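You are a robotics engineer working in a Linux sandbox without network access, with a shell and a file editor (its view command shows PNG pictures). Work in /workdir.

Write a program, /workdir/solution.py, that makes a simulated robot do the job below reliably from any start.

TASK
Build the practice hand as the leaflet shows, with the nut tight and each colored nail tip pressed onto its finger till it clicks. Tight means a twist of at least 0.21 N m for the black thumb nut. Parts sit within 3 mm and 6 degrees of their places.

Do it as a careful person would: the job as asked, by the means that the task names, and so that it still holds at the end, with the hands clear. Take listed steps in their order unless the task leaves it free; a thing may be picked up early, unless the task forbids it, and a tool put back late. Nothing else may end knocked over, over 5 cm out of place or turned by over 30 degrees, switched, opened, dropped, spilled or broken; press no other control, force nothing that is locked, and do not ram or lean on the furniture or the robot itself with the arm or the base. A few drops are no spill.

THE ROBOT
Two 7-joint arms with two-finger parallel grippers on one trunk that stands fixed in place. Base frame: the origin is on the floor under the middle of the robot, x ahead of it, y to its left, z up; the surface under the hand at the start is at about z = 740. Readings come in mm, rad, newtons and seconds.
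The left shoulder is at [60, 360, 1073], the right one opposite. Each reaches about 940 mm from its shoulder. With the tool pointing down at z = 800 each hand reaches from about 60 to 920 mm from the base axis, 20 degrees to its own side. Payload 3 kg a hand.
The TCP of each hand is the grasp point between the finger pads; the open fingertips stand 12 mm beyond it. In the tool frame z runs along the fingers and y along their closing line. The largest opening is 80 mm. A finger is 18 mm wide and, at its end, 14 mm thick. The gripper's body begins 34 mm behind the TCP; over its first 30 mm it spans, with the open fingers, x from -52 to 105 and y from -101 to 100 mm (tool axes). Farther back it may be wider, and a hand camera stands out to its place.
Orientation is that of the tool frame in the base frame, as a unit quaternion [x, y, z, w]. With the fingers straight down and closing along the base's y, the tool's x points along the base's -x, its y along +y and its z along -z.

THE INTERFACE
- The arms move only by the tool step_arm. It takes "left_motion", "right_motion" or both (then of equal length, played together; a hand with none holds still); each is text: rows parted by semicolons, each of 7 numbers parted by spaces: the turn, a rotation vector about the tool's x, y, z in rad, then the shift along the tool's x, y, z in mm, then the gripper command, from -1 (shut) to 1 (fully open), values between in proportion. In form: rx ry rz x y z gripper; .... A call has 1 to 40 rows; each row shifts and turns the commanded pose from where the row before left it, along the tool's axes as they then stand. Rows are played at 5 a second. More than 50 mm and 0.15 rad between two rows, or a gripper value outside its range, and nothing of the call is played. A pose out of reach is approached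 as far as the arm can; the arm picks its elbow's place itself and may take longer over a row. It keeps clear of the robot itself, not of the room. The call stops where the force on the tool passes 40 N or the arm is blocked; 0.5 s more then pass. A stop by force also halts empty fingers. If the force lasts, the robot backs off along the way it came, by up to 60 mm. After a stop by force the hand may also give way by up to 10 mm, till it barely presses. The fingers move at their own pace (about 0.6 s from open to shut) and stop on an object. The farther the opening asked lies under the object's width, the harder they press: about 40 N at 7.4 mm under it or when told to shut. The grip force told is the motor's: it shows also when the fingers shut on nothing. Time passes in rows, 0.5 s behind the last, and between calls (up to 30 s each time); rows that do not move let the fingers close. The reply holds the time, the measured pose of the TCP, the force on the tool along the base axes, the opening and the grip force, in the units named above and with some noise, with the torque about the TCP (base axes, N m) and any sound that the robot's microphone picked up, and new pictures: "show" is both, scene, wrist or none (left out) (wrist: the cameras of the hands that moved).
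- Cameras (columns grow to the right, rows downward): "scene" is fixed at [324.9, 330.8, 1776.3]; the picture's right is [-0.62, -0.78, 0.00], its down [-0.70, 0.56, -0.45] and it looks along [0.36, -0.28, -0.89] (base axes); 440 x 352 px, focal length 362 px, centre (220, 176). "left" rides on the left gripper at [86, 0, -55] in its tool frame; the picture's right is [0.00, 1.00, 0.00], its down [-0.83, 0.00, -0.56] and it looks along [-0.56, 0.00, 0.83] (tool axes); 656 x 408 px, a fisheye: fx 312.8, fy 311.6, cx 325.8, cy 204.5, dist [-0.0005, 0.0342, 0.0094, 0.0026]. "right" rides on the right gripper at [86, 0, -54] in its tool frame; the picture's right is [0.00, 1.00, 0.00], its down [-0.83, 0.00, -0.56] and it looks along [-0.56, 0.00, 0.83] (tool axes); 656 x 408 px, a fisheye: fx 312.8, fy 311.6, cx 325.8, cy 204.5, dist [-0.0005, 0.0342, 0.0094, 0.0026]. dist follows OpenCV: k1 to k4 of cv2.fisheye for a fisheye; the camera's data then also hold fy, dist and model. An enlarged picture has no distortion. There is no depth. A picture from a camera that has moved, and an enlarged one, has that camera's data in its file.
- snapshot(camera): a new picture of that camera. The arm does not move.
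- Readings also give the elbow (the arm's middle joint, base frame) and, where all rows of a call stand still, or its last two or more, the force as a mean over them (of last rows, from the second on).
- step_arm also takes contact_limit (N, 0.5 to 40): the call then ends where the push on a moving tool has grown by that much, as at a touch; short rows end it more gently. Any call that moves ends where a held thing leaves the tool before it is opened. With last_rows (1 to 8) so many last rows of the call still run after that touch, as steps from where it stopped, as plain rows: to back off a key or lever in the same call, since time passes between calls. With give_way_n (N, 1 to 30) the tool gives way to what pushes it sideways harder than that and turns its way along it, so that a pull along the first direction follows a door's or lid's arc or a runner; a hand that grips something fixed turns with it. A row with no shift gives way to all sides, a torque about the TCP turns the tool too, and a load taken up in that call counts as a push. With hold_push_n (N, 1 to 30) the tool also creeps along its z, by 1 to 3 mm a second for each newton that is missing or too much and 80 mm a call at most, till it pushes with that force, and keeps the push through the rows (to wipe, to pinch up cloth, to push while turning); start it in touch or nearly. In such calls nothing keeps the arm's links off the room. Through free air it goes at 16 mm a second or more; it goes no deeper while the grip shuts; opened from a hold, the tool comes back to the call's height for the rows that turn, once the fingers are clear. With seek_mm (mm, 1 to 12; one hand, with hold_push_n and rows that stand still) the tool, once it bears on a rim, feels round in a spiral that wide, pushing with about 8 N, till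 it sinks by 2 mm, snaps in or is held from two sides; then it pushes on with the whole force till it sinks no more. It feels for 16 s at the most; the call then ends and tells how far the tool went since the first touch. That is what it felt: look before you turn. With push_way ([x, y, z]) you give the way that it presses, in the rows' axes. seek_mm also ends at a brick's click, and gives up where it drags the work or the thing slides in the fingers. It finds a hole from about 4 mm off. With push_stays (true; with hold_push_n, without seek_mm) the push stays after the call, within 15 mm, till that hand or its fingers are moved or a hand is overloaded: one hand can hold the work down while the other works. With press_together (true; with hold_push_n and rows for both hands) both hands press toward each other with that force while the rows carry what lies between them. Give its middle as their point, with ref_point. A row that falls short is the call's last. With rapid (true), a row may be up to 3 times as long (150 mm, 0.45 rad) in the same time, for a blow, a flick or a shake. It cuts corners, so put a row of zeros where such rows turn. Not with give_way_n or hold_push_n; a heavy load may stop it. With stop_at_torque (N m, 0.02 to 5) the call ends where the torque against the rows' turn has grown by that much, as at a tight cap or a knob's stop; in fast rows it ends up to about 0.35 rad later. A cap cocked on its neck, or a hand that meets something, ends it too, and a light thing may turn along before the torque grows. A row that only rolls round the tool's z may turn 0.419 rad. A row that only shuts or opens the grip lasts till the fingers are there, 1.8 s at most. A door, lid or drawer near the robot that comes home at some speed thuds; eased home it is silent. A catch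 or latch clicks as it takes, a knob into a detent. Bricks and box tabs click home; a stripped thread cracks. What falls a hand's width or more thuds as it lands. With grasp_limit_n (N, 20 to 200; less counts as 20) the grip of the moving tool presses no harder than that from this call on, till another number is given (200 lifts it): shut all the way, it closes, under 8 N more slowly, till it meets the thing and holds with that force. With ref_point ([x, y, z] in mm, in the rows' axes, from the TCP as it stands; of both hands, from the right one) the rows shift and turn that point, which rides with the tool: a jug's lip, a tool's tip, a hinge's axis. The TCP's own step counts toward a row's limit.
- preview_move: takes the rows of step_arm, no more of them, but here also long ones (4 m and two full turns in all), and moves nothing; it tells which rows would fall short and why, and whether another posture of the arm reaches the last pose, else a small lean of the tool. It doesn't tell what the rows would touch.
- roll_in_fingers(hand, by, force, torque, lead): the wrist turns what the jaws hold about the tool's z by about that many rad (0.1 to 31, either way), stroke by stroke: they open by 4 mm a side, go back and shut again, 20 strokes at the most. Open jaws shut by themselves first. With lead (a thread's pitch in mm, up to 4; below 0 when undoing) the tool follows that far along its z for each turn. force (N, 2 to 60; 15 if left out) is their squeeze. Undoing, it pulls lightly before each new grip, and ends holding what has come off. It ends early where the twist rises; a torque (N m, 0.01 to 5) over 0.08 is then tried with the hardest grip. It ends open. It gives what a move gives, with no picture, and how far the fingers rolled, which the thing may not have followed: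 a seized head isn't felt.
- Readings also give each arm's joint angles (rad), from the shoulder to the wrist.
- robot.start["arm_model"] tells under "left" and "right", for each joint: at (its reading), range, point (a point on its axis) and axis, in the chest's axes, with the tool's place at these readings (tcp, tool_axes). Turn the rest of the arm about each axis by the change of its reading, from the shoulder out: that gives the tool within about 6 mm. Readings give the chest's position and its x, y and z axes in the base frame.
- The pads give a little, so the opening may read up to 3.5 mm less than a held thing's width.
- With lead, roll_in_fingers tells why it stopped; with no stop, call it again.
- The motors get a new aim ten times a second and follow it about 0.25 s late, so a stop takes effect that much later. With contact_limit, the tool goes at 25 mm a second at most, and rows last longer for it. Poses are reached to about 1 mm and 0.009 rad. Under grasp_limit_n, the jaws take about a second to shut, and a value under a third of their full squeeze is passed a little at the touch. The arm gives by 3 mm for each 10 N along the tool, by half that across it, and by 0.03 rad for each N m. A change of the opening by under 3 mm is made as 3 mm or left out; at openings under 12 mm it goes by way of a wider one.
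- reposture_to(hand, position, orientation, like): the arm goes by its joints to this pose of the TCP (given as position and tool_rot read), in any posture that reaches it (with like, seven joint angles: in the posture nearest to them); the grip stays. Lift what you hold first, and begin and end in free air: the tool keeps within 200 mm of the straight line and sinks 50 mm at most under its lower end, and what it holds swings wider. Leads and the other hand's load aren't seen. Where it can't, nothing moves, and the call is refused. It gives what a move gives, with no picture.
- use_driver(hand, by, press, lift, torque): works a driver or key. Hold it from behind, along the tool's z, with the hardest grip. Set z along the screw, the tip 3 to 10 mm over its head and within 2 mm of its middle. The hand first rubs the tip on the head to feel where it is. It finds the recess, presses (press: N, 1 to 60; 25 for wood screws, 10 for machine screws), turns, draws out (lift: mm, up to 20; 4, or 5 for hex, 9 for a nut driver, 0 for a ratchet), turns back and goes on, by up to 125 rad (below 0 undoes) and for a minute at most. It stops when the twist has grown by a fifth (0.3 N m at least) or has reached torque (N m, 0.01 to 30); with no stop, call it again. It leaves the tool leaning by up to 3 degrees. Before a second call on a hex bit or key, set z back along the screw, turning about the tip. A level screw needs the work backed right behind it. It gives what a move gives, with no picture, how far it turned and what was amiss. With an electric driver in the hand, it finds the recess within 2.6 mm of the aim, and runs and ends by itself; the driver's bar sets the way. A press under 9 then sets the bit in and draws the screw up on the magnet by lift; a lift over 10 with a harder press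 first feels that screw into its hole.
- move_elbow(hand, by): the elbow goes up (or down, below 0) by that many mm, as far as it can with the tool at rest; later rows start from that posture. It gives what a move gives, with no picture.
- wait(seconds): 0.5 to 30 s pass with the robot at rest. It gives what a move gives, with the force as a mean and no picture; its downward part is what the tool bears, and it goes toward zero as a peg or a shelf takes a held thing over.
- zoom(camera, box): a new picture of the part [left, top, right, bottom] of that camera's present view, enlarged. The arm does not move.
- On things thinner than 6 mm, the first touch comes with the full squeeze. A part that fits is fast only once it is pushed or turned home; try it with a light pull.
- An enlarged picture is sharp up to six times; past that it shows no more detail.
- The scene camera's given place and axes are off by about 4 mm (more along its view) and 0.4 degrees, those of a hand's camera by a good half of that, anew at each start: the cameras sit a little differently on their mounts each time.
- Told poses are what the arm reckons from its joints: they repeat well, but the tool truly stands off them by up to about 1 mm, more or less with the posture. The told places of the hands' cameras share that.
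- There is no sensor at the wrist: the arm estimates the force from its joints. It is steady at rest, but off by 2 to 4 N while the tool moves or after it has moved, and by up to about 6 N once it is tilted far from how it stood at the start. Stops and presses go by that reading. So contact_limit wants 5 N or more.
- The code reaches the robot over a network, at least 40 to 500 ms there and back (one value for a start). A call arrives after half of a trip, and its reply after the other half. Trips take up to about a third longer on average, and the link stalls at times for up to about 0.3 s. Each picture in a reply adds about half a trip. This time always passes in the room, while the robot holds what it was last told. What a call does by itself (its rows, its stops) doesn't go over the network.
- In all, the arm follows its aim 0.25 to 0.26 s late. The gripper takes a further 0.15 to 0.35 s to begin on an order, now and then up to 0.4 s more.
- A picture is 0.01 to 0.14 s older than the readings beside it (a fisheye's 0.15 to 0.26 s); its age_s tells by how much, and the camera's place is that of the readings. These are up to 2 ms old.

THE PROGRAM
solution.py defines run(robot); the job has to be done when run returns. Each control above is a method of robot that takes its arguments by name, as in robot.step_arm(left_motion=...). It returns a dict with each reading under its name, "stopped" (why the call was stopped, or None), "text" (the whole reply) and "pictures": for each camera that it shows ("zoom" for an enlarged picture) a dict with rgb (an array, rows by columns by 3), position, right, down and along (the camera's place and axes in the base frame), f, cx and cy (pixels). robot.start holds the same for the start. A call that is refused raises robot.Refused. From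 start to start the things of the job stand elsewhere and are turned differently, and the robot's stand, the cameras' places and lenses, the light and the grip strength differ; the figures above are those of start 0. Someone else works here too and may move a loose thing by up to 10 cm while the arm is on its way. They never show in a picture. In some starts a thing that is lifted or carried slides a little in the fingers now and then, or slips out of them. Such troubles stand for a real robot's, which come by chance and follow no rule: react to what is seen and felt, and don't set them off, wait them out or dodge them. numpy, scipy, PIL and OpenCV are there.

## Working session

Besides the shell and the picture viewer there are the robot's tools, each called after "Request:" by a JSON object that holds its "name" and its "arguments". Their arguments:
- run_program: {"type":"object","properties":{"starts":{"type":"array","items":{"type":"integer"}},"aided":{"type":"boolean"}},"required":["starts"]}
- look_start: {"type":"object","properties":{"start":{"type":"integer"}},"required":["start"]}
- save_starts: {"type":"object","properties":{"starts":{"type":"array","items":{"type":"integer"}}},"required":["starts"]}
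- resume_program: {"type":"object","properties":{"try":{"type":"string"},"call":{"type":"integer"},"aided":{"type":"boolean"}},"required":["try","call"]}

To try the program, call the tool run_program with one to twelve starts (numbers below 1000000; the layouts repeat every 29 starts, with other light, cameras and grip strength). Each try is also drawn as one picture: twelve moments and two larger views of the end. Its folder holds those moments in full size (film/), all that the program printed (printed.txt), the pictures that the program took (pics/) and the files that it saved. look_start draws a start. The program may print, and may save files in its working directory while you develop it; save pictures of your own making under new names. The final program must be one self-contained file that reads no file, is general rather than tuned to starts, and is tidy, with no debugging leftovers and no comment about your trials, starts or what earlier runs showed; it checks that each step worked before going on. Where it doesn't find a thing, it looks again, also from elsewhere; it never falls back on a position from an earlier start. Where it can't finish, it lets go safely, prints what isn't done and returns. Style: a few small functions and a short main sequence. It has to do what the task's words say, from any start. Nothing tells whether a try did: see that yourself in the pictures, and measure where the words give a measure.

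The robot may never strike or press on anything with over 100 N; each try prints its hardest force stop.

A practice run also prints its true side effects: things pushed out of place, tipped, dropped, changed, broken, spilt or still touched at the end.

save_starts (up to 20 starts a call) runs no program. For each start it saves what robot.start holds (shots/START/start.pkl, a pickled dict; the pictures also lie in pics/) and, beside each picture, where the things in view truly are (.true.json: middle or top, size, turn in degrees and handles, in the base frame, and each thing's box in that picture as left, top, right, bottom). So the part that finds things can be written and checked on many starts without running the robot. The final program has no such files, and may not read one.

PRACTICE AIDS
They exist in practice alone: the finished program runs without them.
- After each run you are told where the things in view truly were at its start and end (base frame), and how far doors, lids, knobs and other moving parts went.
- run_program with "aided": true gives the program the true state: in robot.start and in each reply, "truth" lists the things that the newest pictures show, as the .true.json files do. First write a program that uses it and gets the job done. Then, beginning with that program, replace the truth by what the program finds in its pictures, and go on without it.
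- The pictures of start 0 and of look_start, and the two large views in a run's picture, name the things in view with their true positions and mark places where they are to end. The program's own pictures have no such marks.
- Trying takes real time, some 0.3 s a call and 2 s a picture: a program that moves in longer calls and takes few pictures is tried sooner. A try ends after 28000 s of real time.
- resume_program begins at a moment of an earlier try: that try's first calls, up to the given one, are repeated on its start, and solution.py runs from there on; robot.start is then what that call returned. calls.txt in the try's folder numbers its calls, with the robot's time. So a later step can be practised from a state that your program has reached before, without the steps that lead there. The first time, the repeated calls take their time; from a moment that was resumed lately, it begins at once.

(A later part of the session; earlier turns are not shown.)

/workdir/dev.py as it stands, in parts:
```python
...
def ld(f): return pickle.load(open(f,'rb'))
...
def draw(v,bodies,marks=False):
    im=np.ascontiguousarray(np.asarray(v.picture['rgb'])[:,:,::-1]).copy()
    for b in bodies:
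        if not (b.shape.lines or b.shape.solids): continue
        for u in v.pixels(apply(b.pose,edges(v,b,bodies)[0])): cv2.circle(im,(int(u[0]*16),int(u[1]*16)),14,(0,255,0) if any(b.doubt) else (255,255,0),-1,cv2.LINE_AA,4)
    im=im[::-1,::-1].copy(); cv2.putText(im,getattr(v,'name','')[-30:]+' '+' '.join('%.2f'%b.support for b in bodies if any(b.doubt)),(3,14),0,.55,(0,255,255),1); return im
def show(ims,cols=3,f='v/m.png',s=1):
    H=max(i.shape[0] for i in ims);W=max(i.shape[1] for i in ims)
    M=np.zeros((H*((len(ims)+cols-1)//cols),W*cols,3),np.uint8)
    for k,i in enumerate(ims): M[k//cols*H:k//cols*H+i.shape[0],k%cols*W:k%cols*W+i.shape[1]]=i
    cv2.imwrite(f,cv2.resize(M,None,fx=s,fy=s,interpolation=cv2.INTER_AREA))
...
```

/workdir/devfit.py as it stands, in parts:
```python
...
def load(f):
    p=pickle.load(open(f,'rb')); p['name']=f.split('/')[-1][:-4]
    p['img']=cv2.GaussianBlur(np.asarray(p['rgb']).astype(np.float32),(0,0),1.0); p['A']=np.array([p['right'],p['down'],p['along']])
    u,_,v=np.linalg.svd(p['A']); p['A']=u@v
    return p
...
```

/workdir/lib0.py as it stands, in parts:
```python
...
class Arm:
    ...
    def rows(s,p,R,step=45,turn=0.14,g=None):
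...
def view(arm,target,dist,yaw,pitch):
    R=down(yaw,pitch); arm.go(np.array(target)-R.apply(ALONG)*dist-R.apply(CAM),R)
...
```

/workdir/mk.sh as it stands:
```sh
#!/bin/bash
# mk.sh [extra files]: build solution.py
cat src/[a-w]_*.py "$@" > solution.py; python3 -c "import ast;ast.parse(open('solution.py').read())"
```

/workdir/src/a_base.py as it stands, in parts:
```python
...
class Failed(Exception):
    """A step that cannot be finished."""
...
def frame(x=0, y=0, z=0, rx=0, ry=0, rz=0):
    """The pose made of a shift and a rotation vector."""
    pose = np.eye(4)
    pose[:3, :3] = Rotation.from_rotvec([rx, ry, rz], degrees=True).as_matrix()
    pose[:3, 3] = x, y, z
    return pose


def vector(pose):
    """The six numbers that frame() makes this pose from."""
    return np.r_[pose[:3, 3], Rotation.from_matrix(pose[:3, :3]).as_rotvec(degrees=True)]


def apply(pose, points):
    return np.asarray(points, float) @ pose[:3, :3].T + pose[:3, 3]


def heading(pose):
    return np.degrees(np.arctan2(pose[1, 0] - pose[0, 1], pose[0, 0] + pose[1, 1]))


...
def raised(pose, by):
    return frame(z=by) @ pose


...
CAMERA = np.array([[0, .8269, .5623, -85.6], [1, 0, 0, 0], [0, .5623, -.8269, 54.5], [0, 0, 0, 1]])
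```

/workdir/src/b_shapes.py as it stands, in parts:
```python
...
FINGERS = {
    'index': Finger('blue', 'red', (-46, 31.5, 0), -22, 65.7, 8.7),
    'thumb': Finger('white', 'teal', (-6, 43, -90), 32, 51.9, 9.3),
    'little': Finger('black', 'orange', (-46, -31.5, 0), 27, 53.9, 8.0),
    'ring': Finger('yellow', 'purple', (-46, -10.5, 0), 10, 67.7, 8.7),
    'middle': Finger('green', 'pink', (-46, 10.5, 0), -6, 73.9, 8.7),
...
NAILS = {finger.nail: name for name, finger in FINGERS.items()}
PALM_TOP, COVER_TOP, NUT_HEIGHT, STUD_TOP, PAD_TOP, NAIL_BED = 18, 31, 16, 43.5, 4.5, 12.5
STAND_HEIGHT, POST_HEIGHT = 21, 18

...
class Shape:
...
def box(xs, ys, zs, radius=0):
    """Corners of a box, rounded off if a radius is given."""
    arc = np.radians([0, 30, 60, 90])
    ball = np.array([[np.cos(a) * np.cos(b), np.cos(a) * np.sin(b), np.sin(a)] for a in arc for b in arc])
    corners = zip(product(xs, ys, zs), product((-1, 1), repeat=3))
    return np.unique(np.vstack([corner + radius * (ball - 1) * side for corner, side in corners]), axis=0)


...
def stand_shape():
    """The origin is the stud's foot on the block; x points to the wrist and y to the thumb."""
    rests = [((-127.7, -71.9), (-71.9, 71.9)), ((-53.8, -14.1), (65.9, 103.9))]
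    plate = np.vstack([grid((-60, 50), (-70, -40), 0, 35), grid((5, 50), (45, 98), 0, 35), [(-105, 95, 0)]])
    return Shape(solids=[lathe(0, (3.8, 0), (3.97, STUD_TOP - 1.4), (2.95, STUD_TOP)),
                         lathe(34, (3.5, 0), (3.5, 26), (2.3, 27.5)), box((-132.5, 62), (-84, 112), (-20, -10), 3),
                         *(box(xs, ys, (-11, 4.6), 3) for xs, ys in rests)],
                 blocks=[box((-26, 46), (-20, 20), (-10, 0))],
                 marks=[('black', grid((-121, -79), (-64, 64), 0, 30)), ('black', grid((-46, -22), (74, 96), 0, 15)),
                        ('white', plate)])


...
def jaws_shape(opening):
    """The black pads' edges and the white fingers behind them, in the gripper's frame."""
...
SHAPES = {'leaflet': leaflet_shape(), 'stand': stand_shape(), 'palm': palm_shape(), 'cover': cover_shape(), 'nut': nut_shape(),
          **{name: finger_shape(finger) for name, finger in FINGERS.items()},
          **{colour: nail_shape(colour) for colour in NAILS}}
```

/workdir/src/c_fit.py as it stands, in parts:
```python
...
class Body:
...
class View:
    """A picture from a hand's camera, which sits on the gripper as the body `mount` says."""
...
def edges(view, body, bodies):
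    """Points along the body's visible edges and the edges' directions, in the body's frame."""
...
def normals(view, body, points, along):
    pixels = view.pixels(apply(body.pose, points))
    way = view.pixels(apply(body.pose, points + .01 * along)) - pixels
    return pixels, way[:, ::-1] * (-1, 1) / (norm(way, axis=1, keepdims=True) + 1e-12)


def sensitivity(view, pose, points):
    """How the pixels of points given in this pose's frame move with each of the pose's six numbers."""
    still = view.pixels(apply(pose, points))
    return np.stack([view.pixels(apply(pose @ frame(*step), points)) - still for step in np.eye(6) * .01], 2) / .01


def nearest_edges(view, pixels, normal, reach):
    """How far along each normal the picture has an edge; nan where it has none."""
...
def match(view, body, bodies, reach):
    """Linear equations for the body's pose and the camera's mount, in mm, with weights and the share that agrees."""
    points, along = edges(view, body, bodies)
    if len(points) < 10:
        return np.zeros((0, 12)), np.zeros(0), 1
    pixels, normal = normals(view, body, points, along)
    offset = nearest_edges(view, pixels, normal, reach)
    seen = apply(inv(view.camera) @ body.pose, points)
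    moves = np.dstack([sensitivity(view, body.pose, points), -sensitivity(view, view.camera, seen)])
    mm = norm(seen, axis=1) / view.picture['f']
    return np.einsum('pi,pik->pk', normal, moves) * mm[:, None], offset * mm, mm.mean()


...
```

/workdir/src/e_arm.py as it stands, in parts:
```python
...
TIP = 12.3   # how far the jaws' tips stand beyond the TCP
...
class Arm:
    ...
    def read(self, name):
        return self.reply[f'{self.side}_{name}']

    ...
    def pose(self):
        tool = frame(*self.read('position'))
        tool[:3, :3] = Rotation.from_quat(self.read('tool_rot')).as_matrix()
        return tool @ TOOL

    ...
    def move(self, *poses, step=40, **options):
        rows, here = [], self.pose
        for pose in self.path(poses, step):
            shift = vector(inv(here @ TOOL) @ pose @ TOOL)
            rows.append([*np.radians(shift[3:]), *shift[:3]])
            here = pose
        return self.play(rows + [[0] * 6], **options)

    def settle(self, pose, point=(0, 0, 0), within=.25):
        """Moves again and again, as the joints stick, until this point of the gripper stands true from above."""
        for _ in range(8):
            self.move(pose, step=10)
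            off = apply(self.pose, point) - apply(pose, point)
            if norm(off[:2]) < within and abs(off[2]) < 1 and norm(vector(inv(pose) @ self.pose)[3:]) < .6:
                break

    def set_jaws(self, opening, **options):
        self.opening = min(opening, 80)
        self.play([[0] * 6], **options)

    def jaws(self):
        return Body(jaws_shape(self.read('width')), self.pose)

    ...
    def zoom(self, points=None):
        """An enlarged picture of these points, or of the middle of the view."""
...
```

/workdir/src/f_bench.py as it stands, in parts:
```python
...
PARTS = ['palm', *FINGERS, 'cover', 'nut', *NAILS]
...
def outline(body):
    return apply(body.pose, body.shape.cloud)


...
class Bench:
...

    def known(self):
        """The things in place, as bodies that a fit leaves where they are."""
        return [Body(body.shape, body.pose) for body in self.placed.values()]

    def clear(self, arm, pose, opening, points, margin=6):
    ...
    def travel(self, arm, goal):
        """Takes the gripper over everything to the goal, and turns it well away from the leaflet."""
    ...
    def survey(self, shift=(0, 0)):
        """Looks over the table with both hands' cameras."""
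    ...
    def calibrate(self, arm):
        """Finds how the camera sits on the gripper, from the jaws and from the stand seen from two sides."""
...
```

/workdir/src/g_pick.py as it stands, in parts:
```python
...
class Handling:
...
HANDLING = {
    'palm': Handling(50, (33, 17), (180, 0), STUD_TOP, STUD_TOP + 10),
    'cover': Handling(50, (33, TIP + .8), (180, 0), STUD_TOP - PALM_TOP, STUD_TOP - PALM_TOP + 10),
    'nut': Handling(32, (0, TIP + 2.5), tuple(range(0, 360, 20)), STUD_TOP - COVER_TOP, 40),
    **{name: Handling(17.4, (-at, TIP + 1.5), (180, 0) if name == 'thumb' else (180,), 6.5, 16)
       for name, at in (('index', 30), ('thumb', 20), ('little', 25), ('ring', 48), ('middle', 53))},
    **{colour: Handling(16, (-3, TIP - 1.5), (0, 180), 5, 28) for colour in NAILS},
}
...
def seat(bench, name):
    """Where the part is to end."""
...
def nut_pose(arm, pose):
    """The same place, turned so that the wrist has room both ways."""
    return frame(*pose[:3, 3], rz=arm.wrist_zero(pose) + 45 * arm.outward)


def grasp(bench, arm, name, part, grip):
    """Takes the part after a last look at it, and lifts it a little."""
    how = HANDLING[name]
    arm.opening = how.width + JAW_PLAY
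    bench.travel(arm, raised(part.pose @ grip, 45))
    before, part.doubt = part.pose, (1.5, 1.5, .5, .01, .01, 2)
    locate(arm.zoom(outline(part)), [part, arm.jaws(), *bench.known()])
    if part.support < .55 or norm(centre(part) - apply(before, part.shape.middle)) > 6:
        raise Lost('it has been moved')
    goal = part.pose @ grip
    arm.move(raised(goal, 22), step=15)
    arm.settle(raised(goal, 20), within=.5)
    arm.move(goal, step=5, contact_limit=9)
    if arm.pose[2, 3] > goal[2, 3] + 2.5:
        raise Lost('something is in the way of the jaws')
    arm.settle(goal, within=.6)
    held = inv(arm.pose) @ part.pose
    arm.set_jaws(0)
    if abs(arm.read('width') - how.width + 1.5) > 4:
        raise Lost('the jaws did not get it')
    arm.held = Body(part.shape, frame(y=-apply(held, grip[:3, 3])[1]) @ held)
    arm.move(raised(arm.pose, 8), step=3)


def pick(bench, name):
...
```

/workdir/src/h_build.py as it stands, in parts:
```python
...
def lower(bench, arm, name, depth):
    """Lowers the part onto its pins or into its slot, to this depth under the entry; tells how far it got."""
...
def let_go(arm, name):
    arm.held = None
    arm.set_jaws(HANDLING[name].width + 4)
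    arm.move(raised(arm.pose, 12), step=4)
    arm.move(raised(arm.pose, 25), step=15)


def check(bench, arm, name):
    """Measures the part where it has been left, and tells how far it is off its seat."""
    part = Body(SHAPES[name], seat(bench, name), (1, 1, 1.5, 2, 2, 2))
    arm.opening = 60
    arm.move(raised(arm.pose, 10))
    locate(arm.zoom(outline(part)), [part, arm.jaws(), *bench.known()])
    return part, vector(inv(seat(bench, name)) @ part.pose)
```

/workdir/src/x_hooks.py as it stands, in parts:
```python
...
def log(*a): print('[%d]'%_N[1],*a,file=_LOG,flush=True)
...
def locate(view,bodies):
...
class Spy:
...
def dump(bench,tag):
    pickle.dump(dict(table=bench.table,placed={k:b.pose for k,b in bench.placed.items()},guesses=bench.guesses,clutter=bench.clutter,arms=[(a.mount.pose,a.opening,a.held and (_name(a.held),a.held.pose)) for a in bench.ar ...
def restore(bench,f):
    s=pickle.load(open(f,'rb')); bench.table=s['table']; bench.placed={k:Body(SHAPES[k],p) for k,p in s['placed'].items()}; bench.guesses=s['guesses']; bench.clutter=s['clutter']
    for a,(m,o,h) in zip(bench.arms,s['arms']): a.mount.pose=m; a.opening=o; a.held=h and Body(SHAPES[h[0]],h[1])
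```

```bash
cd /workdir && tail -n +15 runs/011_start5/log.txt | cut -c1-250 | head -40
```

```text
[13] cal True [-2.05  2.89  4.25  0.02  0.1  -0.08] [690.81 -40.73 760.85  -0.01   0.06   0.34] 0.8277571251548946
[13] STATE cal
[16]   fit v7 palm moved [-0.46 -1.73  0.41 -0.   -0.   -3.77] at [607.64 449.56 740.26  -0.    -0.     4.23] sup 0.99
[18]   fit v8 palm moved [-0.46 -0.52 -0.4  -0.   -0.    0.03] at [607.22 449.01 739.86  -0.    -0.     4.26] sup 0.99
[24]     step_arm left {'contact_limit': 9} t 57.3 [640.6, 451.7, 757.5] F [-1.1, 0.1, -0.4] w 64.0 STOP None {}
[27] palm held left [  32.76    0.28  -16.93   -0.53    0.38 -179.63] 50.3
[29]   fit v9 palm moved [-0.21  0.17  0.2  -0.1  -0.12 -0.61] at [690.8  -39.94 816.12  -0.27  -0.37   0.18] sup 0.97
[29]   fit v9 stand moved [-0.22 -0.39 -0.82 -0.08  0.07 -0.14] at [690.59 -41.12 760.03  -0.1    0.13   0.2 ] sup 0.81
[39]     step_arm left {'contact_limit': 7} t 87.0 [723.6, -40.8, 778.6] F [-0.3, -1.0, 1.8] w 50.3 STOP stopped in row 24 (left hand): the force on the tool changed by as much as was asked; the commanded pose now lies on the row's line, as far along
[39] palm depth 41.322498066297385 held [ 32.98   0.12 -16.73   0.73  -0.53 179.76]
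[41]   fit v10 palm moved [-0.01 -0.01  0.   -0.01  0.01  0.01] at [690.69 -40.64 814.01   0.04   0.31  -0.01] sup 0.98
[41]   fit v10 stand moved [-2.96  0.05 -0.14  0.02 -0.03  0.02] at [687.63 -41.07 759.9   -0.08   0.1    0.22] sup 0.81
[44]     step_arm left {'contact_limit': 7} t 94.2 [720.7, -40.8, 821.2] F [-1.3, 0.2, -0.2] w 50.3 STOP stopped in row 4 (left hand): the force on the tool changed by as much as was asked; the commanded pose now lies on the row's line, as far along 
[44] palm depth -1.388920816827067 held [ 32.99   0.13 -16.73   0.71  -0.55 179.76]
[46]   fit v11 palm moved [-0.01 -0.   -0.   -0.01  0.01  0.01] at [687.94 -41.01 813.7   -0.     0.12   0.08] sup 0.98
[46]   fit v11 stand moved [ 0.43 -0.15  0.42 -0.02 -0.03  0.01] at [688.06 -41.22 760.32  -0.1    0.06   0.23] sup 0.80
[49]     step_arm left {'contact_limit': 7} t 100.6 [721.3, -40.9, 821.6] F [-0.2, 1.9, 0.4] w 50.3 STOP stopped in row 4 (left hand): the force on the tool changed by as much as was asked; the commanded pose now lies on the row's line, as far along 
[49] palm depth -1.340069240888397 held [ 33.     0.13 -16.73   0.71  -0.55 179.77]
[54]   fit v12 palm moved [ 1.93 -0.2  -3.69 -0.84 -0.52  0.53] at [689.99 -41.42 756.63  -0.94  -0.46   0.76] sup 0.25
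[54] palm OFF [ 1.93 -0.2  -3.69 -0.84 -0.52  0.53] 0.2534722222222222
[54] STATE palm
[58]   fit v13 index moved [-0.7   0.51  0.06 -0.    0.    0.05] at [ 413.84 -372.2   739.91   -0.     -0.    152.05] sup 0.95
[60]   fit v14 index moved [-0.18 -0.46 -0.19  0.    0.   -0.02] at [ 414.21 -371.88  739.72   -0.     -0.    152.04] sup 0.99
[64]     step_arm right {'contact_limit': 9} t 127.2 [441.1, -385.3, 753.1] F [1.9, -0.1, 2.6] w 31.4 STOP None {}
[68] index held right [-30.06   0.25 -13.37   0.04  -0.17 179.58] 16.6
[70]   fit v15 index moved [-0.05  0.07  0.62  0.05 -2.58  0.15] at [647.92 -10.99 788.27  -1.2   -5.55 -21.3 ] sup 0.63
[70]   fit v15 palm moved [ 0.75 -0.88  0.01  0.    0.    0.15] at [690.75 -42.29 756.67  -0.94  -0.45   0.91] sup 0.14
[71]     step_arm right {} t 142.7 [621.5, -0.2, 795.9] F [-0.1, -1.1, 1.2] w 16.6 STOP stopped in row 4 (right hand): the force on the tool passed its limit at 43 N (the readings are from after the stop); the commanded pose is now the measured one {
[80]     step_arm right {'contact_limit': 7} t 154.4 [618.2, -1.1, 781.5] F [-1.1, -2.2, 5.1] w 16.6 STOP stopped in row 4 (right hand): the force on the tool passed its limit at 40 N (the readings are from after the stop); the commanded pose is now 
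[80] index depth -1.0101050584129325 held [-30.01   0.18 -12.74   4.09  -0.1  179.69]
[82]   fit v16 index moved [-2.09 -0.16  0.72  0.08 -1.78 -0.13] at [642.88 -10.77 776.5   -1.01  -2.65 -21.15] sup 0.38
[82]   fit v16 palm moved [-0.59  0.92 -0.09 -0.01 -0.   -0.3 ] at [690.15 -41.38 756.56  -0.94  -0.46   0.61] sup 0.09
[91]     step_arm right {'contact_limit': 7} t 168.4 [619.3, -0.2, 782.6] F [1.8, -1.2, 2.7] w 16.6 STOP stopped in row 3 (right hand): the force on the tool changed by as much as was asked; the commanded pose now lies on the row's line, as far along
[91] index depth -2.0762833067274187 held [-27.88   0.33 -12.12   6.88   0.02 179.47]
[93]   fit v17 index moved [-1.54 -0.26  0.43  0.21 -3.31 -0.16] at [641.74 -10.61 776.14  -1.29  -3.66 -21.22] sup 0.31
[93]   fit v17 palm moved [ 1.71  0.3  -0.39 -0.   -0.   -0.34] at [691.86 -41.07 756.18  -0.94  -0.47   0.26] sup 0.09
[103]     step_arm right {'contact_limit': 7} t 183.4 [622.9, -0.4, 782.9] F [0.5, -1.0, 4.0] w 16.6 STOP stopped in row 4 (right hand): the force on the tool changed by as much as was asked; the commanded pose now lies on the row's line, as far alon
[103] index depth -1.727087328972857 held [-26.31   0.57 -11.81  12.06   0.34 179.05]
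[108]   fit v18 index moved [-1.29  1.74  3.44 -0.28  0.8   4.29] at [645.1   -7.56 763.19  -0.98   0.23 -17.45] sup 0.33
[108] index OFF [-1.29  1.74  3.44 -0.28  0.8   4.29] 0.33136094674556216
```

```bash
cd /workdir && cat >> dev.py <<'E'
def vload(d,n,k=-1,before=False):
    s=ld('%s/v%03d.pkl'%(d,n)); p=dict(s['pic']); p['rgb']=cv2.imread('%s/v%03d.png'%(d,n))[:,:,::-1]
    v=View(p,s['gripper'][:3,3],Body(Shape(),s['mount'])); v.name='%s v%d %s'%(d[-12:],n,s['tag'])
    bs=[]
    for nm,p0,p1,db,sup,op in s['fits'][k]:
        b=Body(jaws_shape(op) if nm=='jaws' else SHAPES[nm],p0 if before else p1,db,sup); b.name=nm; bs.append(b)
    return v,bs
E
cat > vv.py <<'E'
from dev import *
d=glob.glob('runs/'+sys.argv[1]+'*')[0]; ns=[int(a) for a in sys.argv[2:] if a.isdigit()]
ims=[]
for n in ns:
    v,bs=vload(d,n); ims.append(draw(v,[] if 'raw' in sys.argv else bs))
show(ims,min(3,len(ns)) if len(ns)!=4 else 2,s=1 if len(ns)<3 or len(ns)==4 else .75)
E
python3 vv.py 011 9 10
```

```text
(no output)
```

View /workdir/v/m.png

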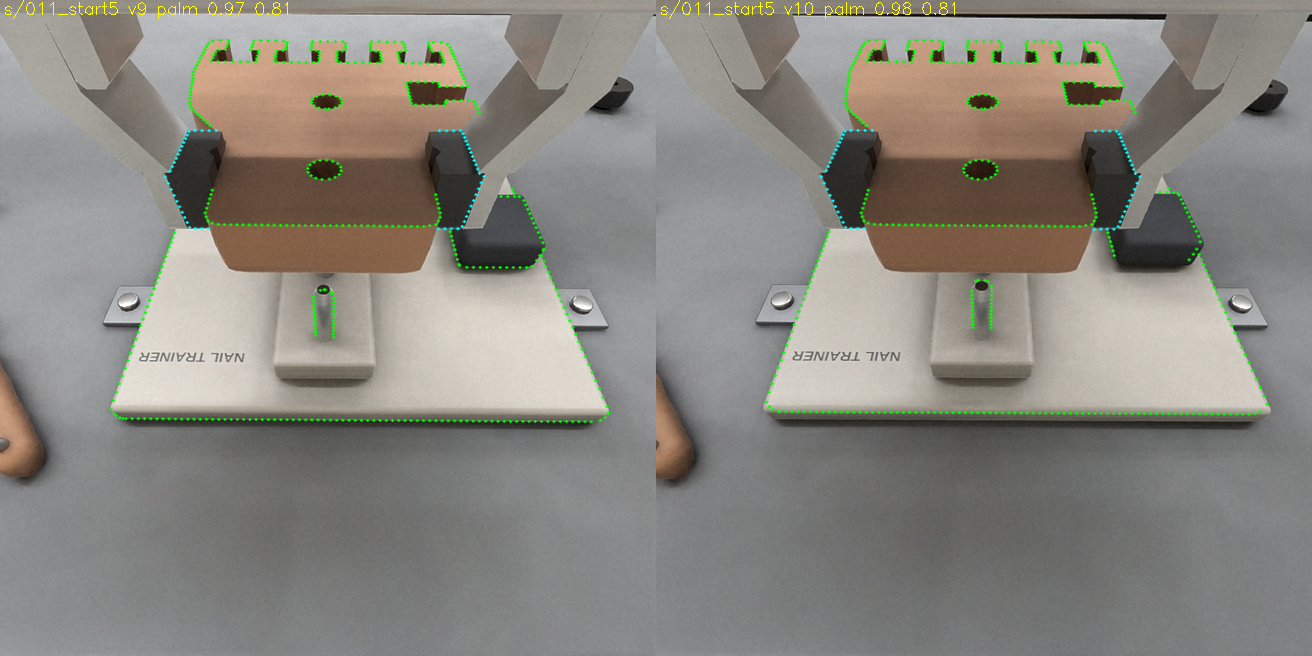

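```bash
cd /workdir && cat >> src/x_hooks.py <<'E'
def resumed(robot,state,start):
    spy=Spy(robot); s0=pickle.load(open('/workdir/shots/%d/start.pkl'%start,'rb')); spy.start={**s0,**{k:v for k,v in robot.start.items() if k not in('pictures','arm_model')}}
    bench=Bench(spy); restore(bench,'/workdir/runs/'+state); return spy,bench
def save(view,tag):
    _TAG[0]=tag; view.n=_N[0]=_N[0]+1; p=view.picture
    cv2.imwrite('v%03d.png'%view.n,np.asarray(p['rgb'])[:,:,::-1])
    pickle.dump(dict(pic={k:v for k,v in p.items() if k!='rgb'},gripper=view.gripper,mount=view.mount.pose,fits=[[]],tag=tag),open('v%03d.pkl'%view.n,'wb')); view.fits=[]
E
cat > src/y_exp.py <<'E'
def run(robot):
  try:
    robot,bench=resumed(robot,'011_start5/state_cal.pkl',5)
    arm=bench.arms[0]; arm.opening=0
    p=arm.pose
    for k in range(4):
        arm.move(raised(arm.pose,-1.5),step=1); log('push',vector(arm.pose),arm.read('force'))
    arm.move(p)
    let_go(arm,'palm'); part,off=check(bench,arm,'palm'); log('OFF',off,part.support); bench.placed['palm']=part; dump(bench,'palm')
    S=bench.placed['stand'].pose
    for arm,yaws in ((bench.arms[0],(180,-120,-60,0,60)),(bench.arms[1],(-60,0,60,120,180))):
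      for yaw in yaws:
        arm.opening=80
        bench.travel(arm,frame(*apply(S,(-30,10,110)),rz=yaw)@frame(10,0,0))
        part=Body(SHAPES['palm'],bench.placed['palm'].pose,(1,1,1,.01,.01,.5)); v=arm.zoom(); locate(v,[part,arm.jaws()])
    dump(bench,'views')
    name='index'; arm=pick(bench,name); log(name,'held',arm.side,vector(arm.held.pose),arm.read('width'));dump(bench,'index_held')
    goal,depth=lower(bench,arm,name,HANDLING[name].entry); log(name,'depth',depth,'held',vector(arm.held.pose));dump(bench,'index_low')
    save(arm.zoom(),'low')
  except Exception as e:
    log('EXC',traceback.format_exc()); return
E
./mk.sh src/x_hooks.py src/y_exp.py; sed -n 37,41p runs/011_start5/calls.txt
```

```text
37 80.1 s step_arm
38 81.4 s step_arm
39 87.0 s step_arm
40 89.2 s step_arm
41 89.5 s zoom
```

Request:
{"name": "resume_program", "arguments": {"try": "011_start5", "call": 39}}

```text
start 5: the program ran to its end; ended at 184 s after 56 calls; force stops 0; side effects: whand index is still touched; picture: runs/012_start5/film.png
truly, at the start (base frame, mm): practice hand palm middle [611.0, 450.0, 749.0], turned -86.0 degrees; practice hand cover middle [557.0, 304.0, 746.0], turned -53.0 degrees; practice thumb middle [762.0, -287.0, 749.0], turned -4.0 degrees; practice index finger middle [435.0, -386.0, 749.0], turned 62.0 degrees; practice middle finger middle [620.0, -292.0, 749.0], turned -5.0 degrees; practice ring finger middle [739.0, -181.0, 749.0], turned 135.0 degrees; practice little finger middle [677.0, -528.0, 749.0], turned -25.0 degrees; black thumb nut middle [483.0, 182.0, 748.0], turned 15.0 degrees; teal nail tip middle [790.0, 167.0, 762.0], turned -89.0 degrees; red nail tip middle [788.0, 302.0, 762.0], turned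 -89.0 degrees; pink nail tip middle [789.0, 212.0, 762.0], turned -89.0 degrees; purple nail tip middle [790.0, 122.0, 762.0], turned -89.0 degrees; orange nail tip middle [789.0, 257.0, 762.0], turned -89.0 degrees; nail tip holder middle [791.0, 212.0, 751.0], turned -89.0 degrees
truly, at the end (base frame, mm): practice hand palm middle [695.0, -40.0, 771.0], turned -91.0 degrees; practice hand cover middle [557.0, 304.0, 746.0], turned -53.0 degrees; practice thumb middle [762.0, -287.0, 749.0], turned -4.0 degrees; practice index finger middle [623.0, 4.0, 775.0], turned -112.0 degrees; practice middle finger middle [620.0, -292.0, 749.0], turned -5.0 degrees; practice ring finger middle [739.0, -181.0, 749.0], turned 135.0 degrees; practice little finger middle [677.0, -528.0, 749.0], turned -25.0 degrees; black thumb nut middle [483.0, 182.0, 748.0], turned 15.0 degrees; teal nail tip middle [790.0, 167.0, 762.0], turned -89.0 degrees; red nail tip middle [788.0, 302.0, 762.0], turned -89.0 degrees; pink nail tip middle [789.0, 212.0, 762.0], turned -89.0 degrees; purple nail tip middle [790.0, 122.0, 762.0], turned -89.0 degrees; orange nail tip middle [789.0, 257.0, 762.0], turned -89.0 degrees; nail tip holder middle [791.0, 212.0, 751.0], turned -89.0 degrees; leaflet middle [965.0, -41.0, 873.0], turned -98.0 degrees
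```

```bash
cd /workdir && cat runs/012_start5/log.txt | cut -c1-210; python3 vv.py 012 1 4 14 15
```

```text
[1] push [ 723.7   -41.    778.7    -0.72    0.9  -179.88] [-0.5, -1.0, 3.4]
[2] push [ 724.    -41.1   778.7    -0.72    0.9  -179.88] [-1.3, -0.5, 5.3]
[3] push [ 724.    -41.1   778.6    -0.72    0.72 -179.88] [-0.9, -0.9, 8.1]
[4] push [ 724.    -40.8   778.3    -0.72    0.54 -180.  ] [-1.9, -0.3, 9.9]
[10]   fit v1 palm moved [ 0.14 -0.66  1.17 -0.12 -0.12 -0.61] at [690.95 -41.38 762.02  -0.14  -0.06  -0.27] sup 0.98
[10] OFF [ 0.14 -0.66  1.17 -0.12 -0.12 -0.61] 0.9838998211091234
[10] STATE palm
[12]   fit v2 palm moved [ 0.2   0.01  0.51  0.    0.   -0.01] at [691.14 -41.37 762.53  -0.14  -0.06  -0.27] sup 0.96
[14]   fit v3 palm moved [ 0.57  0.18  0.28  0.   -0.   -0.01] at [691.52 -41.21 762.3   -0.14  -0.06  -0.27] sup 0.97
[16]   fit v4 palm moved [ 0.27  0.16  0.03  0.   -0.   -0.01] at [691.22 -41.23 762.05  -0.13  -0.06  -0.27] sup 0.96
[18]   fit v5 palm moved [ 0.45  0.15  0.01  0.    0.   -0.01] at [691.4  -41.24 762.04  -0.14  -0.06  -0.28] sup 0.98
[20]   fit v6 palm moved [ 0.03  0.09  0.2  -0.    0.   -0.04] at [690.97 -41.3  762.22  -0.14  -0.06  -0.31] sup 0.95
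[23]   fit v7 palm moved [ 0.44  0.94 -1.54  0.    0.   -0.37] at [691.39 -40.45 760.48  -0.13  -0.06  -0.64] sup 0.98
[25]   fit v8 palm moved [ 0.62  1.35 -1.18  0.    0.   -0.49] at [691.57 -40.04 760.84  -0.13  -0.06  -0.75] sup 0.98
[27]   fit v9 palm moved [ 0.32  1.18 -0.26  0.    0.   -0.5 ] at [691.27 -40.2  761.76  -0.13  -0.06  -0.76] sup 0.92
[29]   fit v10 palm moved [ 0.67  1.12 -0.27  0.    0.   -0.46] at [691.63 -40.27 761.75  -0.13  -0.06  -0.73] sup 0.91
[31]   fit v11 palm moved [ 0.58  1.27 -0.39  0.    0.   -0.4 ] at [691.53 -40.11 761.63  -0.13  -0.06  -0.67] sup 0.96
[31] STATE views
[34]   fit v12 index moved [ 1.28  0.37  0.93 -0.    0.    0.08] at [ 416.16 -371.15  740.78   -0.      0.    152.08] sup 0.86
[36]   fit v13 index moved [ 0.36  0.28  0.66 -0.    0.   -0.04] at [ 415.71 -371.22  741.43   -0.      0.    152.04] sup 0.98
[40]     step_arm right {'contact_limit': 9} t 157.4 [442.4, -386.0, 754.8] F [1.5, -0.3, 2.0] w 31.4 STOP None {}
[43] index held right [-29.49   0.11 -13.4   -0.09  -0.39 179.91] 16.6
[43] STATE index_held
[45]   fit v14 index moved [ 0.44 -0.07 -0.24  0.12 -0.09 -0.17] at [644.51  -9.22 780.48   0.3    0.07 -22.16] sup 0.95
[45]   fit v14 palm moved [ 1.32  2.04  1.85  0.07  0.04 -0.26] at [692.28 -39.35 763.87  -0.06  -0.03  -0.52] sup 0.98
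[55]     step_arm right {'contact_limit': 7} t 183.8 [619.4, 4.5, 782.2] F [0.6, -1.1, 2.5] w 16.6 STOP None {}
[55] index depth 6.247531878239101 held [-29.93   0.17 -13.64   0.05  -0.21 179.75]
[55] STATE index_low
```

View /workdir/v/m.png

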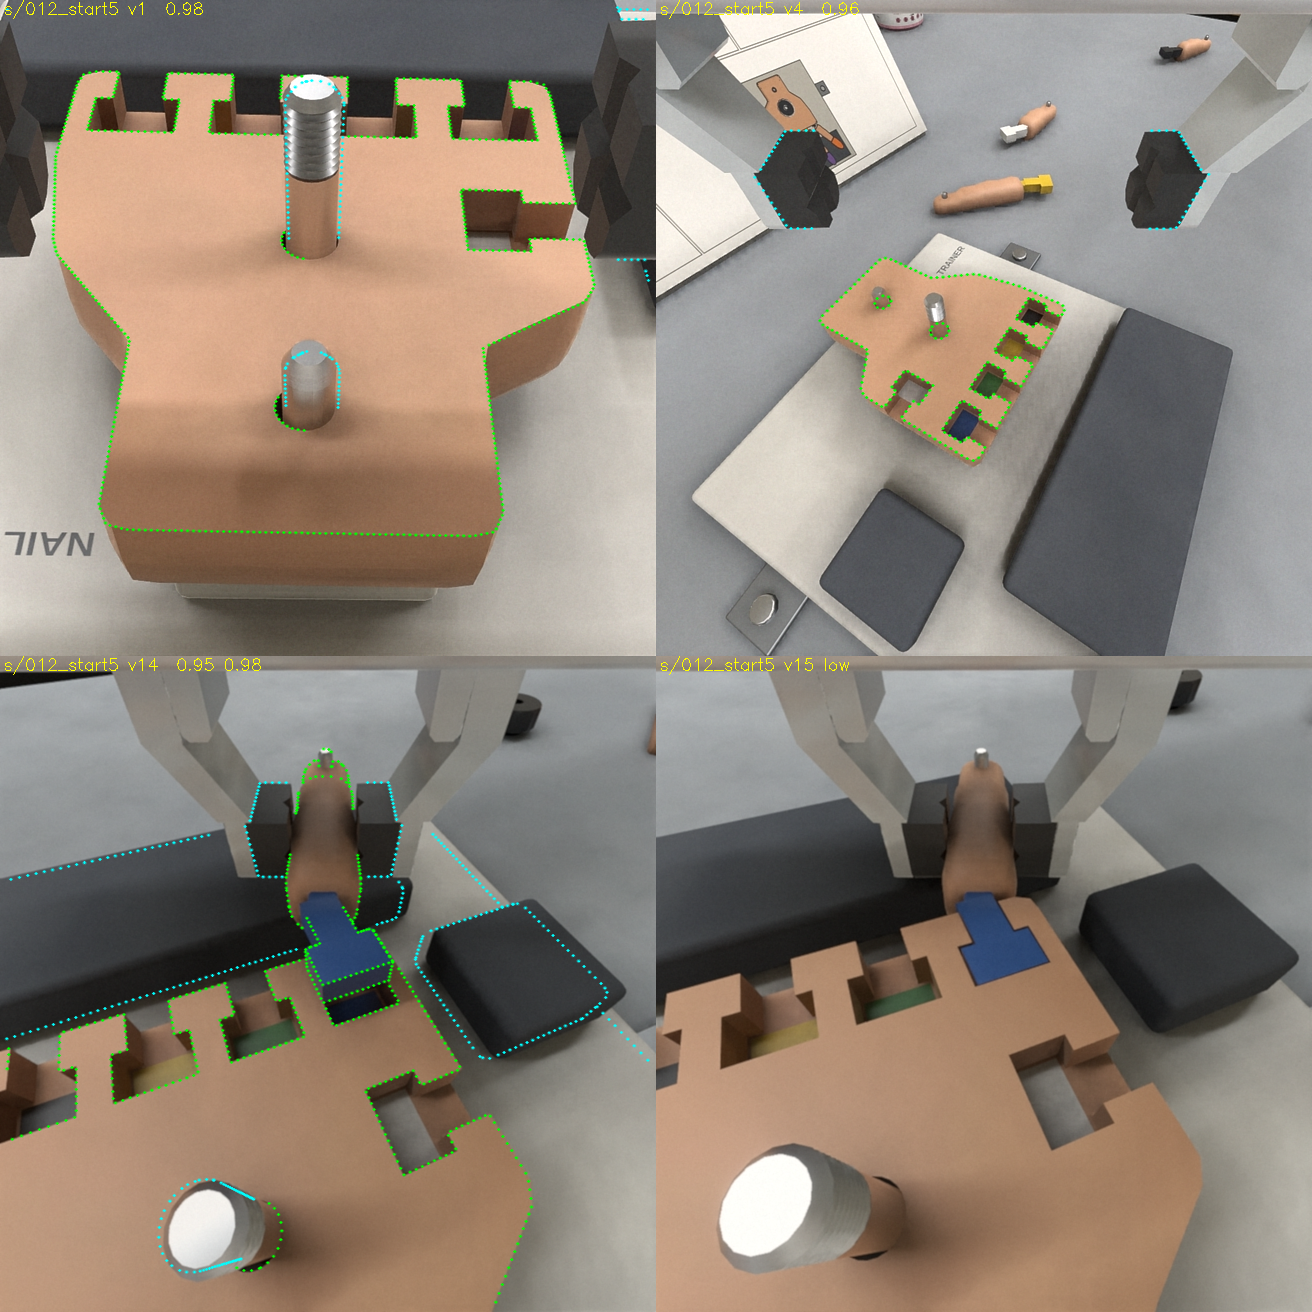

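```bash
cd /workdir && cat > fit2_stand.py <<'E'
from dev import *
V=[vload('runs/012_start5',n) for n in range(1,12)]+[vload('runs/012_start5',14)]
P={'plate':[-132.5,62,-84,112,-20,-10,3],'big':[-127.7,-71.9,-71.9,71.9,-11,4.6,3],'thumb':[-53.8,-14.1,65.9,103.9,-11,4.6,3]}
OFF=frame(0,0.3,0,rz=0.3)  # palm sits a little off the pins
def shapes(P): return {k:Shape(solids=[box(p[0:2],p[2:4],p[4:6],p[6])]) for k,p in P.items()}
for it in range(5):
    S=shapes(P); rows={k:[] for k in P}; offs={k:[] for k in P}; ims=[]
    for v,bs in V:
        palm=[b for b in bs if b.name=='palm'][0]; rest=[b for b in bs if b.name not in('stand',)]
        B={k:Body(S[k],palm.pose@OFF,(1,)*6) for k in P}; allb=list(B.values())+rest
        for k,b in B.items():
            pts,al=edges(v,b,allb)
            if len(pts)<5: continue
            px,nm=normals(v,b,pts,al); o=nearest_edges(v,px,nm,8 if it<2 else 4); mm=norm(apply(inv(v.camera)@b.pose,pts),axis=1)/v.picture['f']
            J=np.einsum('pi,pik->pk',nm,sensitivity(v,b.pose,pts)[:,:,:3])*mm[:,None]
            p=np.array(P[k]); lo,hi=p[0:6:2],p[1:6:2]; up=pts>(lo+hi)/2
            core=np.clip(pts,lo+p[6],hi-p[6]); d=(pts-core)/p[6]-np.where(up,1,-1)*(abs(pts-core)>1e-6)
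            R=np.zeros((len(pts),7)); R[:,0:6:2]=J*~up; R[:,1:6:2]=J*up; R[:,6]=(J*d).sum(1)
            ok=np.isfinite(o); rows[k].append(R[ok]); offs[k].append((o*mm)[ok])
        ims.append(draw(v,allb))
    for k in P:
        R=np.vstack(rows[k]); o=np.concatenate(offs[k]); st=np.zeros(7)
        for _ in range(6):
            w=1/(1+((o-R@st)/.4)**2); st=np.linalg.solve((R.T*w)@R+np.eye(7)*2,(R.T*w)@o)
        P[k]=list(np.array(P[k])+st); print(k,np.array(P[k]),len(o),np.median(abs(o-R@st)).round(2))
show([ims[i] for i in (1,4,6,11)],2)
E
python3 fit2_stand.py | tail -6
```

```text
plate [-134.67   61.53  -83.8   112.2   -20.    -11.57    3.54] 1321 0.21
big [-128.33  -71.56  -72.28   71.8   -11.51    4.71    4.28] 1007 0.25
thumb [-54.65 -14.51  65.77 103.98 -11.93   4.44   3.5 ] 620 0.13
plate [-134.71   61.53  -83.8   112.19  -20.    -11.62    3.48] 1324 0.21
big [-128.32  -71.87  -72.3    71.8   -11.64    4.48    3.94] 1063 0.24
thumb [-54.65 -14.51  65.76 103.99 -11.99   4.47   3.53] 624 0.13
```

View /workdir/v/m.png

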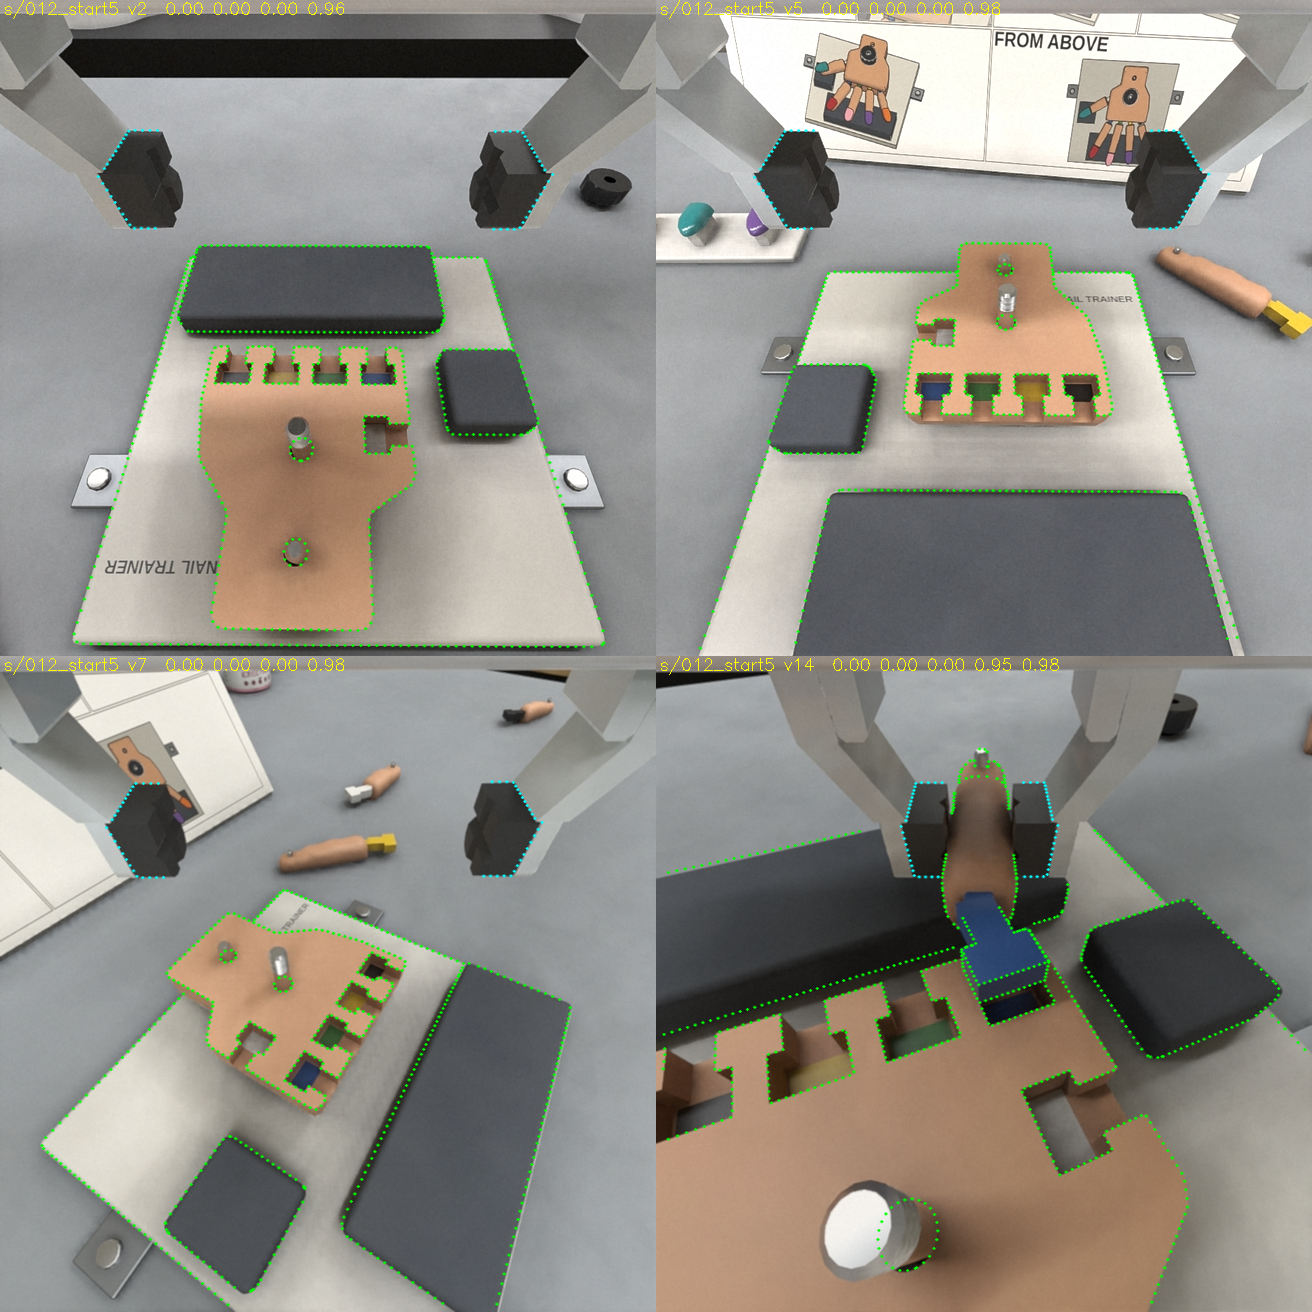

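```bash
cd /workdir && python3 - <<'E'
p='src/b_shapes.py'; s=open(p).read()
s=s.replace("STAND_HEIGHT, POST_HEIGHT = 21, 18","STAND_HEIGHT, POST_HEIGHT = 22, 18")
s=s.replace("rests = [((-127.7, -71.9), (-71.9, 71.9)), ((-53.8, -14.1), (65.9, 103.9))]","rests = [((-128, -72), (-72, 72)), ((-54.1, -14), (65.9, 104.1))]")
s=s.replace("""box((-132.5, 62), (-84, 112), (-20, -10), 3),
                         *(box(xs, ys, (-11, 4.6), 3) for xs, ys in rests)],
                 blocks=[box((-26, 46), (-20, 20), (-10, 0))],""","""box((-134, 62), (-84, 112), (-30, -11.8), 3.4),
                         *(box(xs, ys, (-20, PAD_TOP), 3.6) for xs, ys in rests)],
                 blocks=[box((-26, 46), (-20, 20), (-12, 0)), box((-136, 64), (-86, 114), (-32, -21))],""")
open(p,'w').write(s)
p='src/g_pick.py'; s=open(p).read()
s=s.replace("Handling(50, (33, 17), (180, 0)","Handling(50, (33, 17), (180,)").replace("Handling(50, (33, TIP + .8), (180, 0)","Handling(50, (33, TIP + 1), (180,)")
s=s.replace("part.pose, (1.5, 1.5, .5, .01, .01, 2)","part.pose, (1.5, 1.5, 1.2, .01, .01, 2)")
s=s.replace("(-3, TIP - 1.5)","(-3, TIP + .5)")
open(p,'w').write(s)
E
cat > src/h_build.py <<'E'


# ---------------------------------------------------------------- building

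NUDGES = [(0, 0), (0, 0), (.7, 0), (-.7, 0), (0, .7), (0, -.7), (1.4, 0), (-1.4, 0)]


def base_of(name):
    return NAILS.get(name) or ('palm' if name in FINGERS else 'stand')


def goal_for(bench, arm, name):
    """Where the gripper has to be for the part in its jaws to sit in its seat."""
    place = seat(bench, name)
    if name == 'nut':
        place = place @ frame(rz=heading(nut_pose(arm, place) @ arm.held.pose) - heading(place))
    return place @ inv(arm.held.pose)


def line_up(bench, arm, name):
    """Holds the part near its seat and measures both in one picture, so that the arm's own errors cancel."""
    how, base = HANDLING[name], bench.placed[base_of(name)]
    hover = raised(goal_for(bench, arm, name), how.hover) @ frame(50 * (name in ('palm', 'cover')))
    if norm(arm.pose[:2, 3] - hover[:2, 3]) > 10:
        bench.travel(arm, hover)
    else:
        arm.move(hover, step=10)
    view = arm.zoom()
    part = Body(SHAPES[name], view.gripper @ arm.held.pose, (1, .5, .5, .5, 2, .7))
    seen = Body(base.shape, base.pose, (1.5, 1.5, 1.5, .1, .1, .5))
    locate(view, [part, seen, arm.jaws(), *bench.known(base)])
    arm.held.pose = inv(view.gripper) @ part.pose
    bench.shift(seen.pose @ inv(base.pose))
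    return goal_for(bench, arm, name)


def mating_point(name):
    return apply(frame(rz=-FINGERS[name].splay), (11, 0, 8)) if name in FINGERS else np.zeros(3)


def lower(bench, arm, name, short=2):
    """Lowers the part onto its pins or into its slot, till it is at most this short of its seat."""
    how = HANDLING[name]
    for nudge in NUDGES:
        goal = line_up(bench, arm, name) @ frame(*nudge)
        arm.move(raised(goal, how.hover), raised(goal, how.entry + 3), step=10)
        arm.settle(raised(goal, how.entry + 2), apply(arm.held.pose, mating_point(name)))
        arm.move(raised(goal, -2), step=2, contact_limit=7)
        log('lower',name,nudge,'left',arm.pose[2, 3] - goal[2, 3],'held',vector(arm.held.pose))
        if arm.pose[2, 3] - goal[2, 3] < short:
            return
        arm.move(raised(arm.pose, how.hover - (arm.pose[2, 3] - goal[2, 3])), step=4)
    raise Failed('it does not go in')


def let_go(arm, name):
    arm.held = None
    arm.set_jaws(HANDLING[name].width + 4)
    arm.move(raised(arm.pose, 12), step=4)
    arm.move(raised(arm.pose, 25), step=15)


def check(bench, arm, name):
    """Measures the part where it has been left, and tells how far it is off its seat."""
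    part = Body(SHAPES[name], seat(bench, name), (1, 1, 1.5, 2, 2, 2))
    arm.opening = 60
    arm.move(raised(arm.pose, 10))
    locate(arm.zoom(outline(part)), [part, arm.jaws(), *bench.known()])
    return part, vector(inv(seat(bench, name)) @ part.pose)
E
python3 - <<'E'
p='/workdir/src/f_bench.py'; s=open(p).read()
s=s.replace('''    def known(self):
        """The things in place, as bodies that a fit leaves where they are."""
        return [Body(body.shape, body.pose) for body in self.placed.values()]
''','''    def known(self, but=None):
        """The things in place, as bodies that a fit leaves where they are."""
        return [Body(body.shape, body.pose) for body in self.placed.values() if body is not but]

    def shift(self, change):
        """Moves the stand and all on it to where an arm in its present posture reckons them to be."""
        for name, body in self.placed.items():
            if name != 'leaflet':
                body.pose = change @ body.pose
''')
open(p,'w').write(s)
E
cat > src/y_exp.py <<'E'
def run(robot):
    robot=Spy(robot); bench=Bench(robot)
    log('survey',bench.survey())
    for arm in bench.arms[::-1]: log('cal',bench.calibrate(arm),vector(inv(CAMERA)@arm.mount.pose),vector(bench.placed['stand'].pose),bench.placed['stand'].support)
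    dump(bench,'cal')
    for name in PARTS[:8]:
      _TAG[0]=name
      for attempt in range(3):
        try:
            arm=pick(bench,name); log(name,'held',arm.side,vector(arm.held.pose),arm.read('width'))
            if name=='nut':
                lower(bench,arm,'nut',12.5); dump(bench,'nuton'); save(arm.zoom(),'nuton'); return
            lower(bench,arm,name)
            let_go(arm,name); part,off=check(bench,arm,name); log(name,'OFF',off,part.support); bench.placed[name]=part; dump(bench,name)
            if part.support<.6: return
            break
        except Lost as e:
            log('LOST',e)
            for arm in bench.arms:
                if arm.held is not None:
                    bench.guesses[name].insert(0,arm.pose@arm.held.pose); arm.held=None
        except Exception as e:
            log('EXC',traceback.format_exc()); return
      else: return
E
./mk.sh src/x_hooks.py src/y_exp.py
```

```text
(no output)
```

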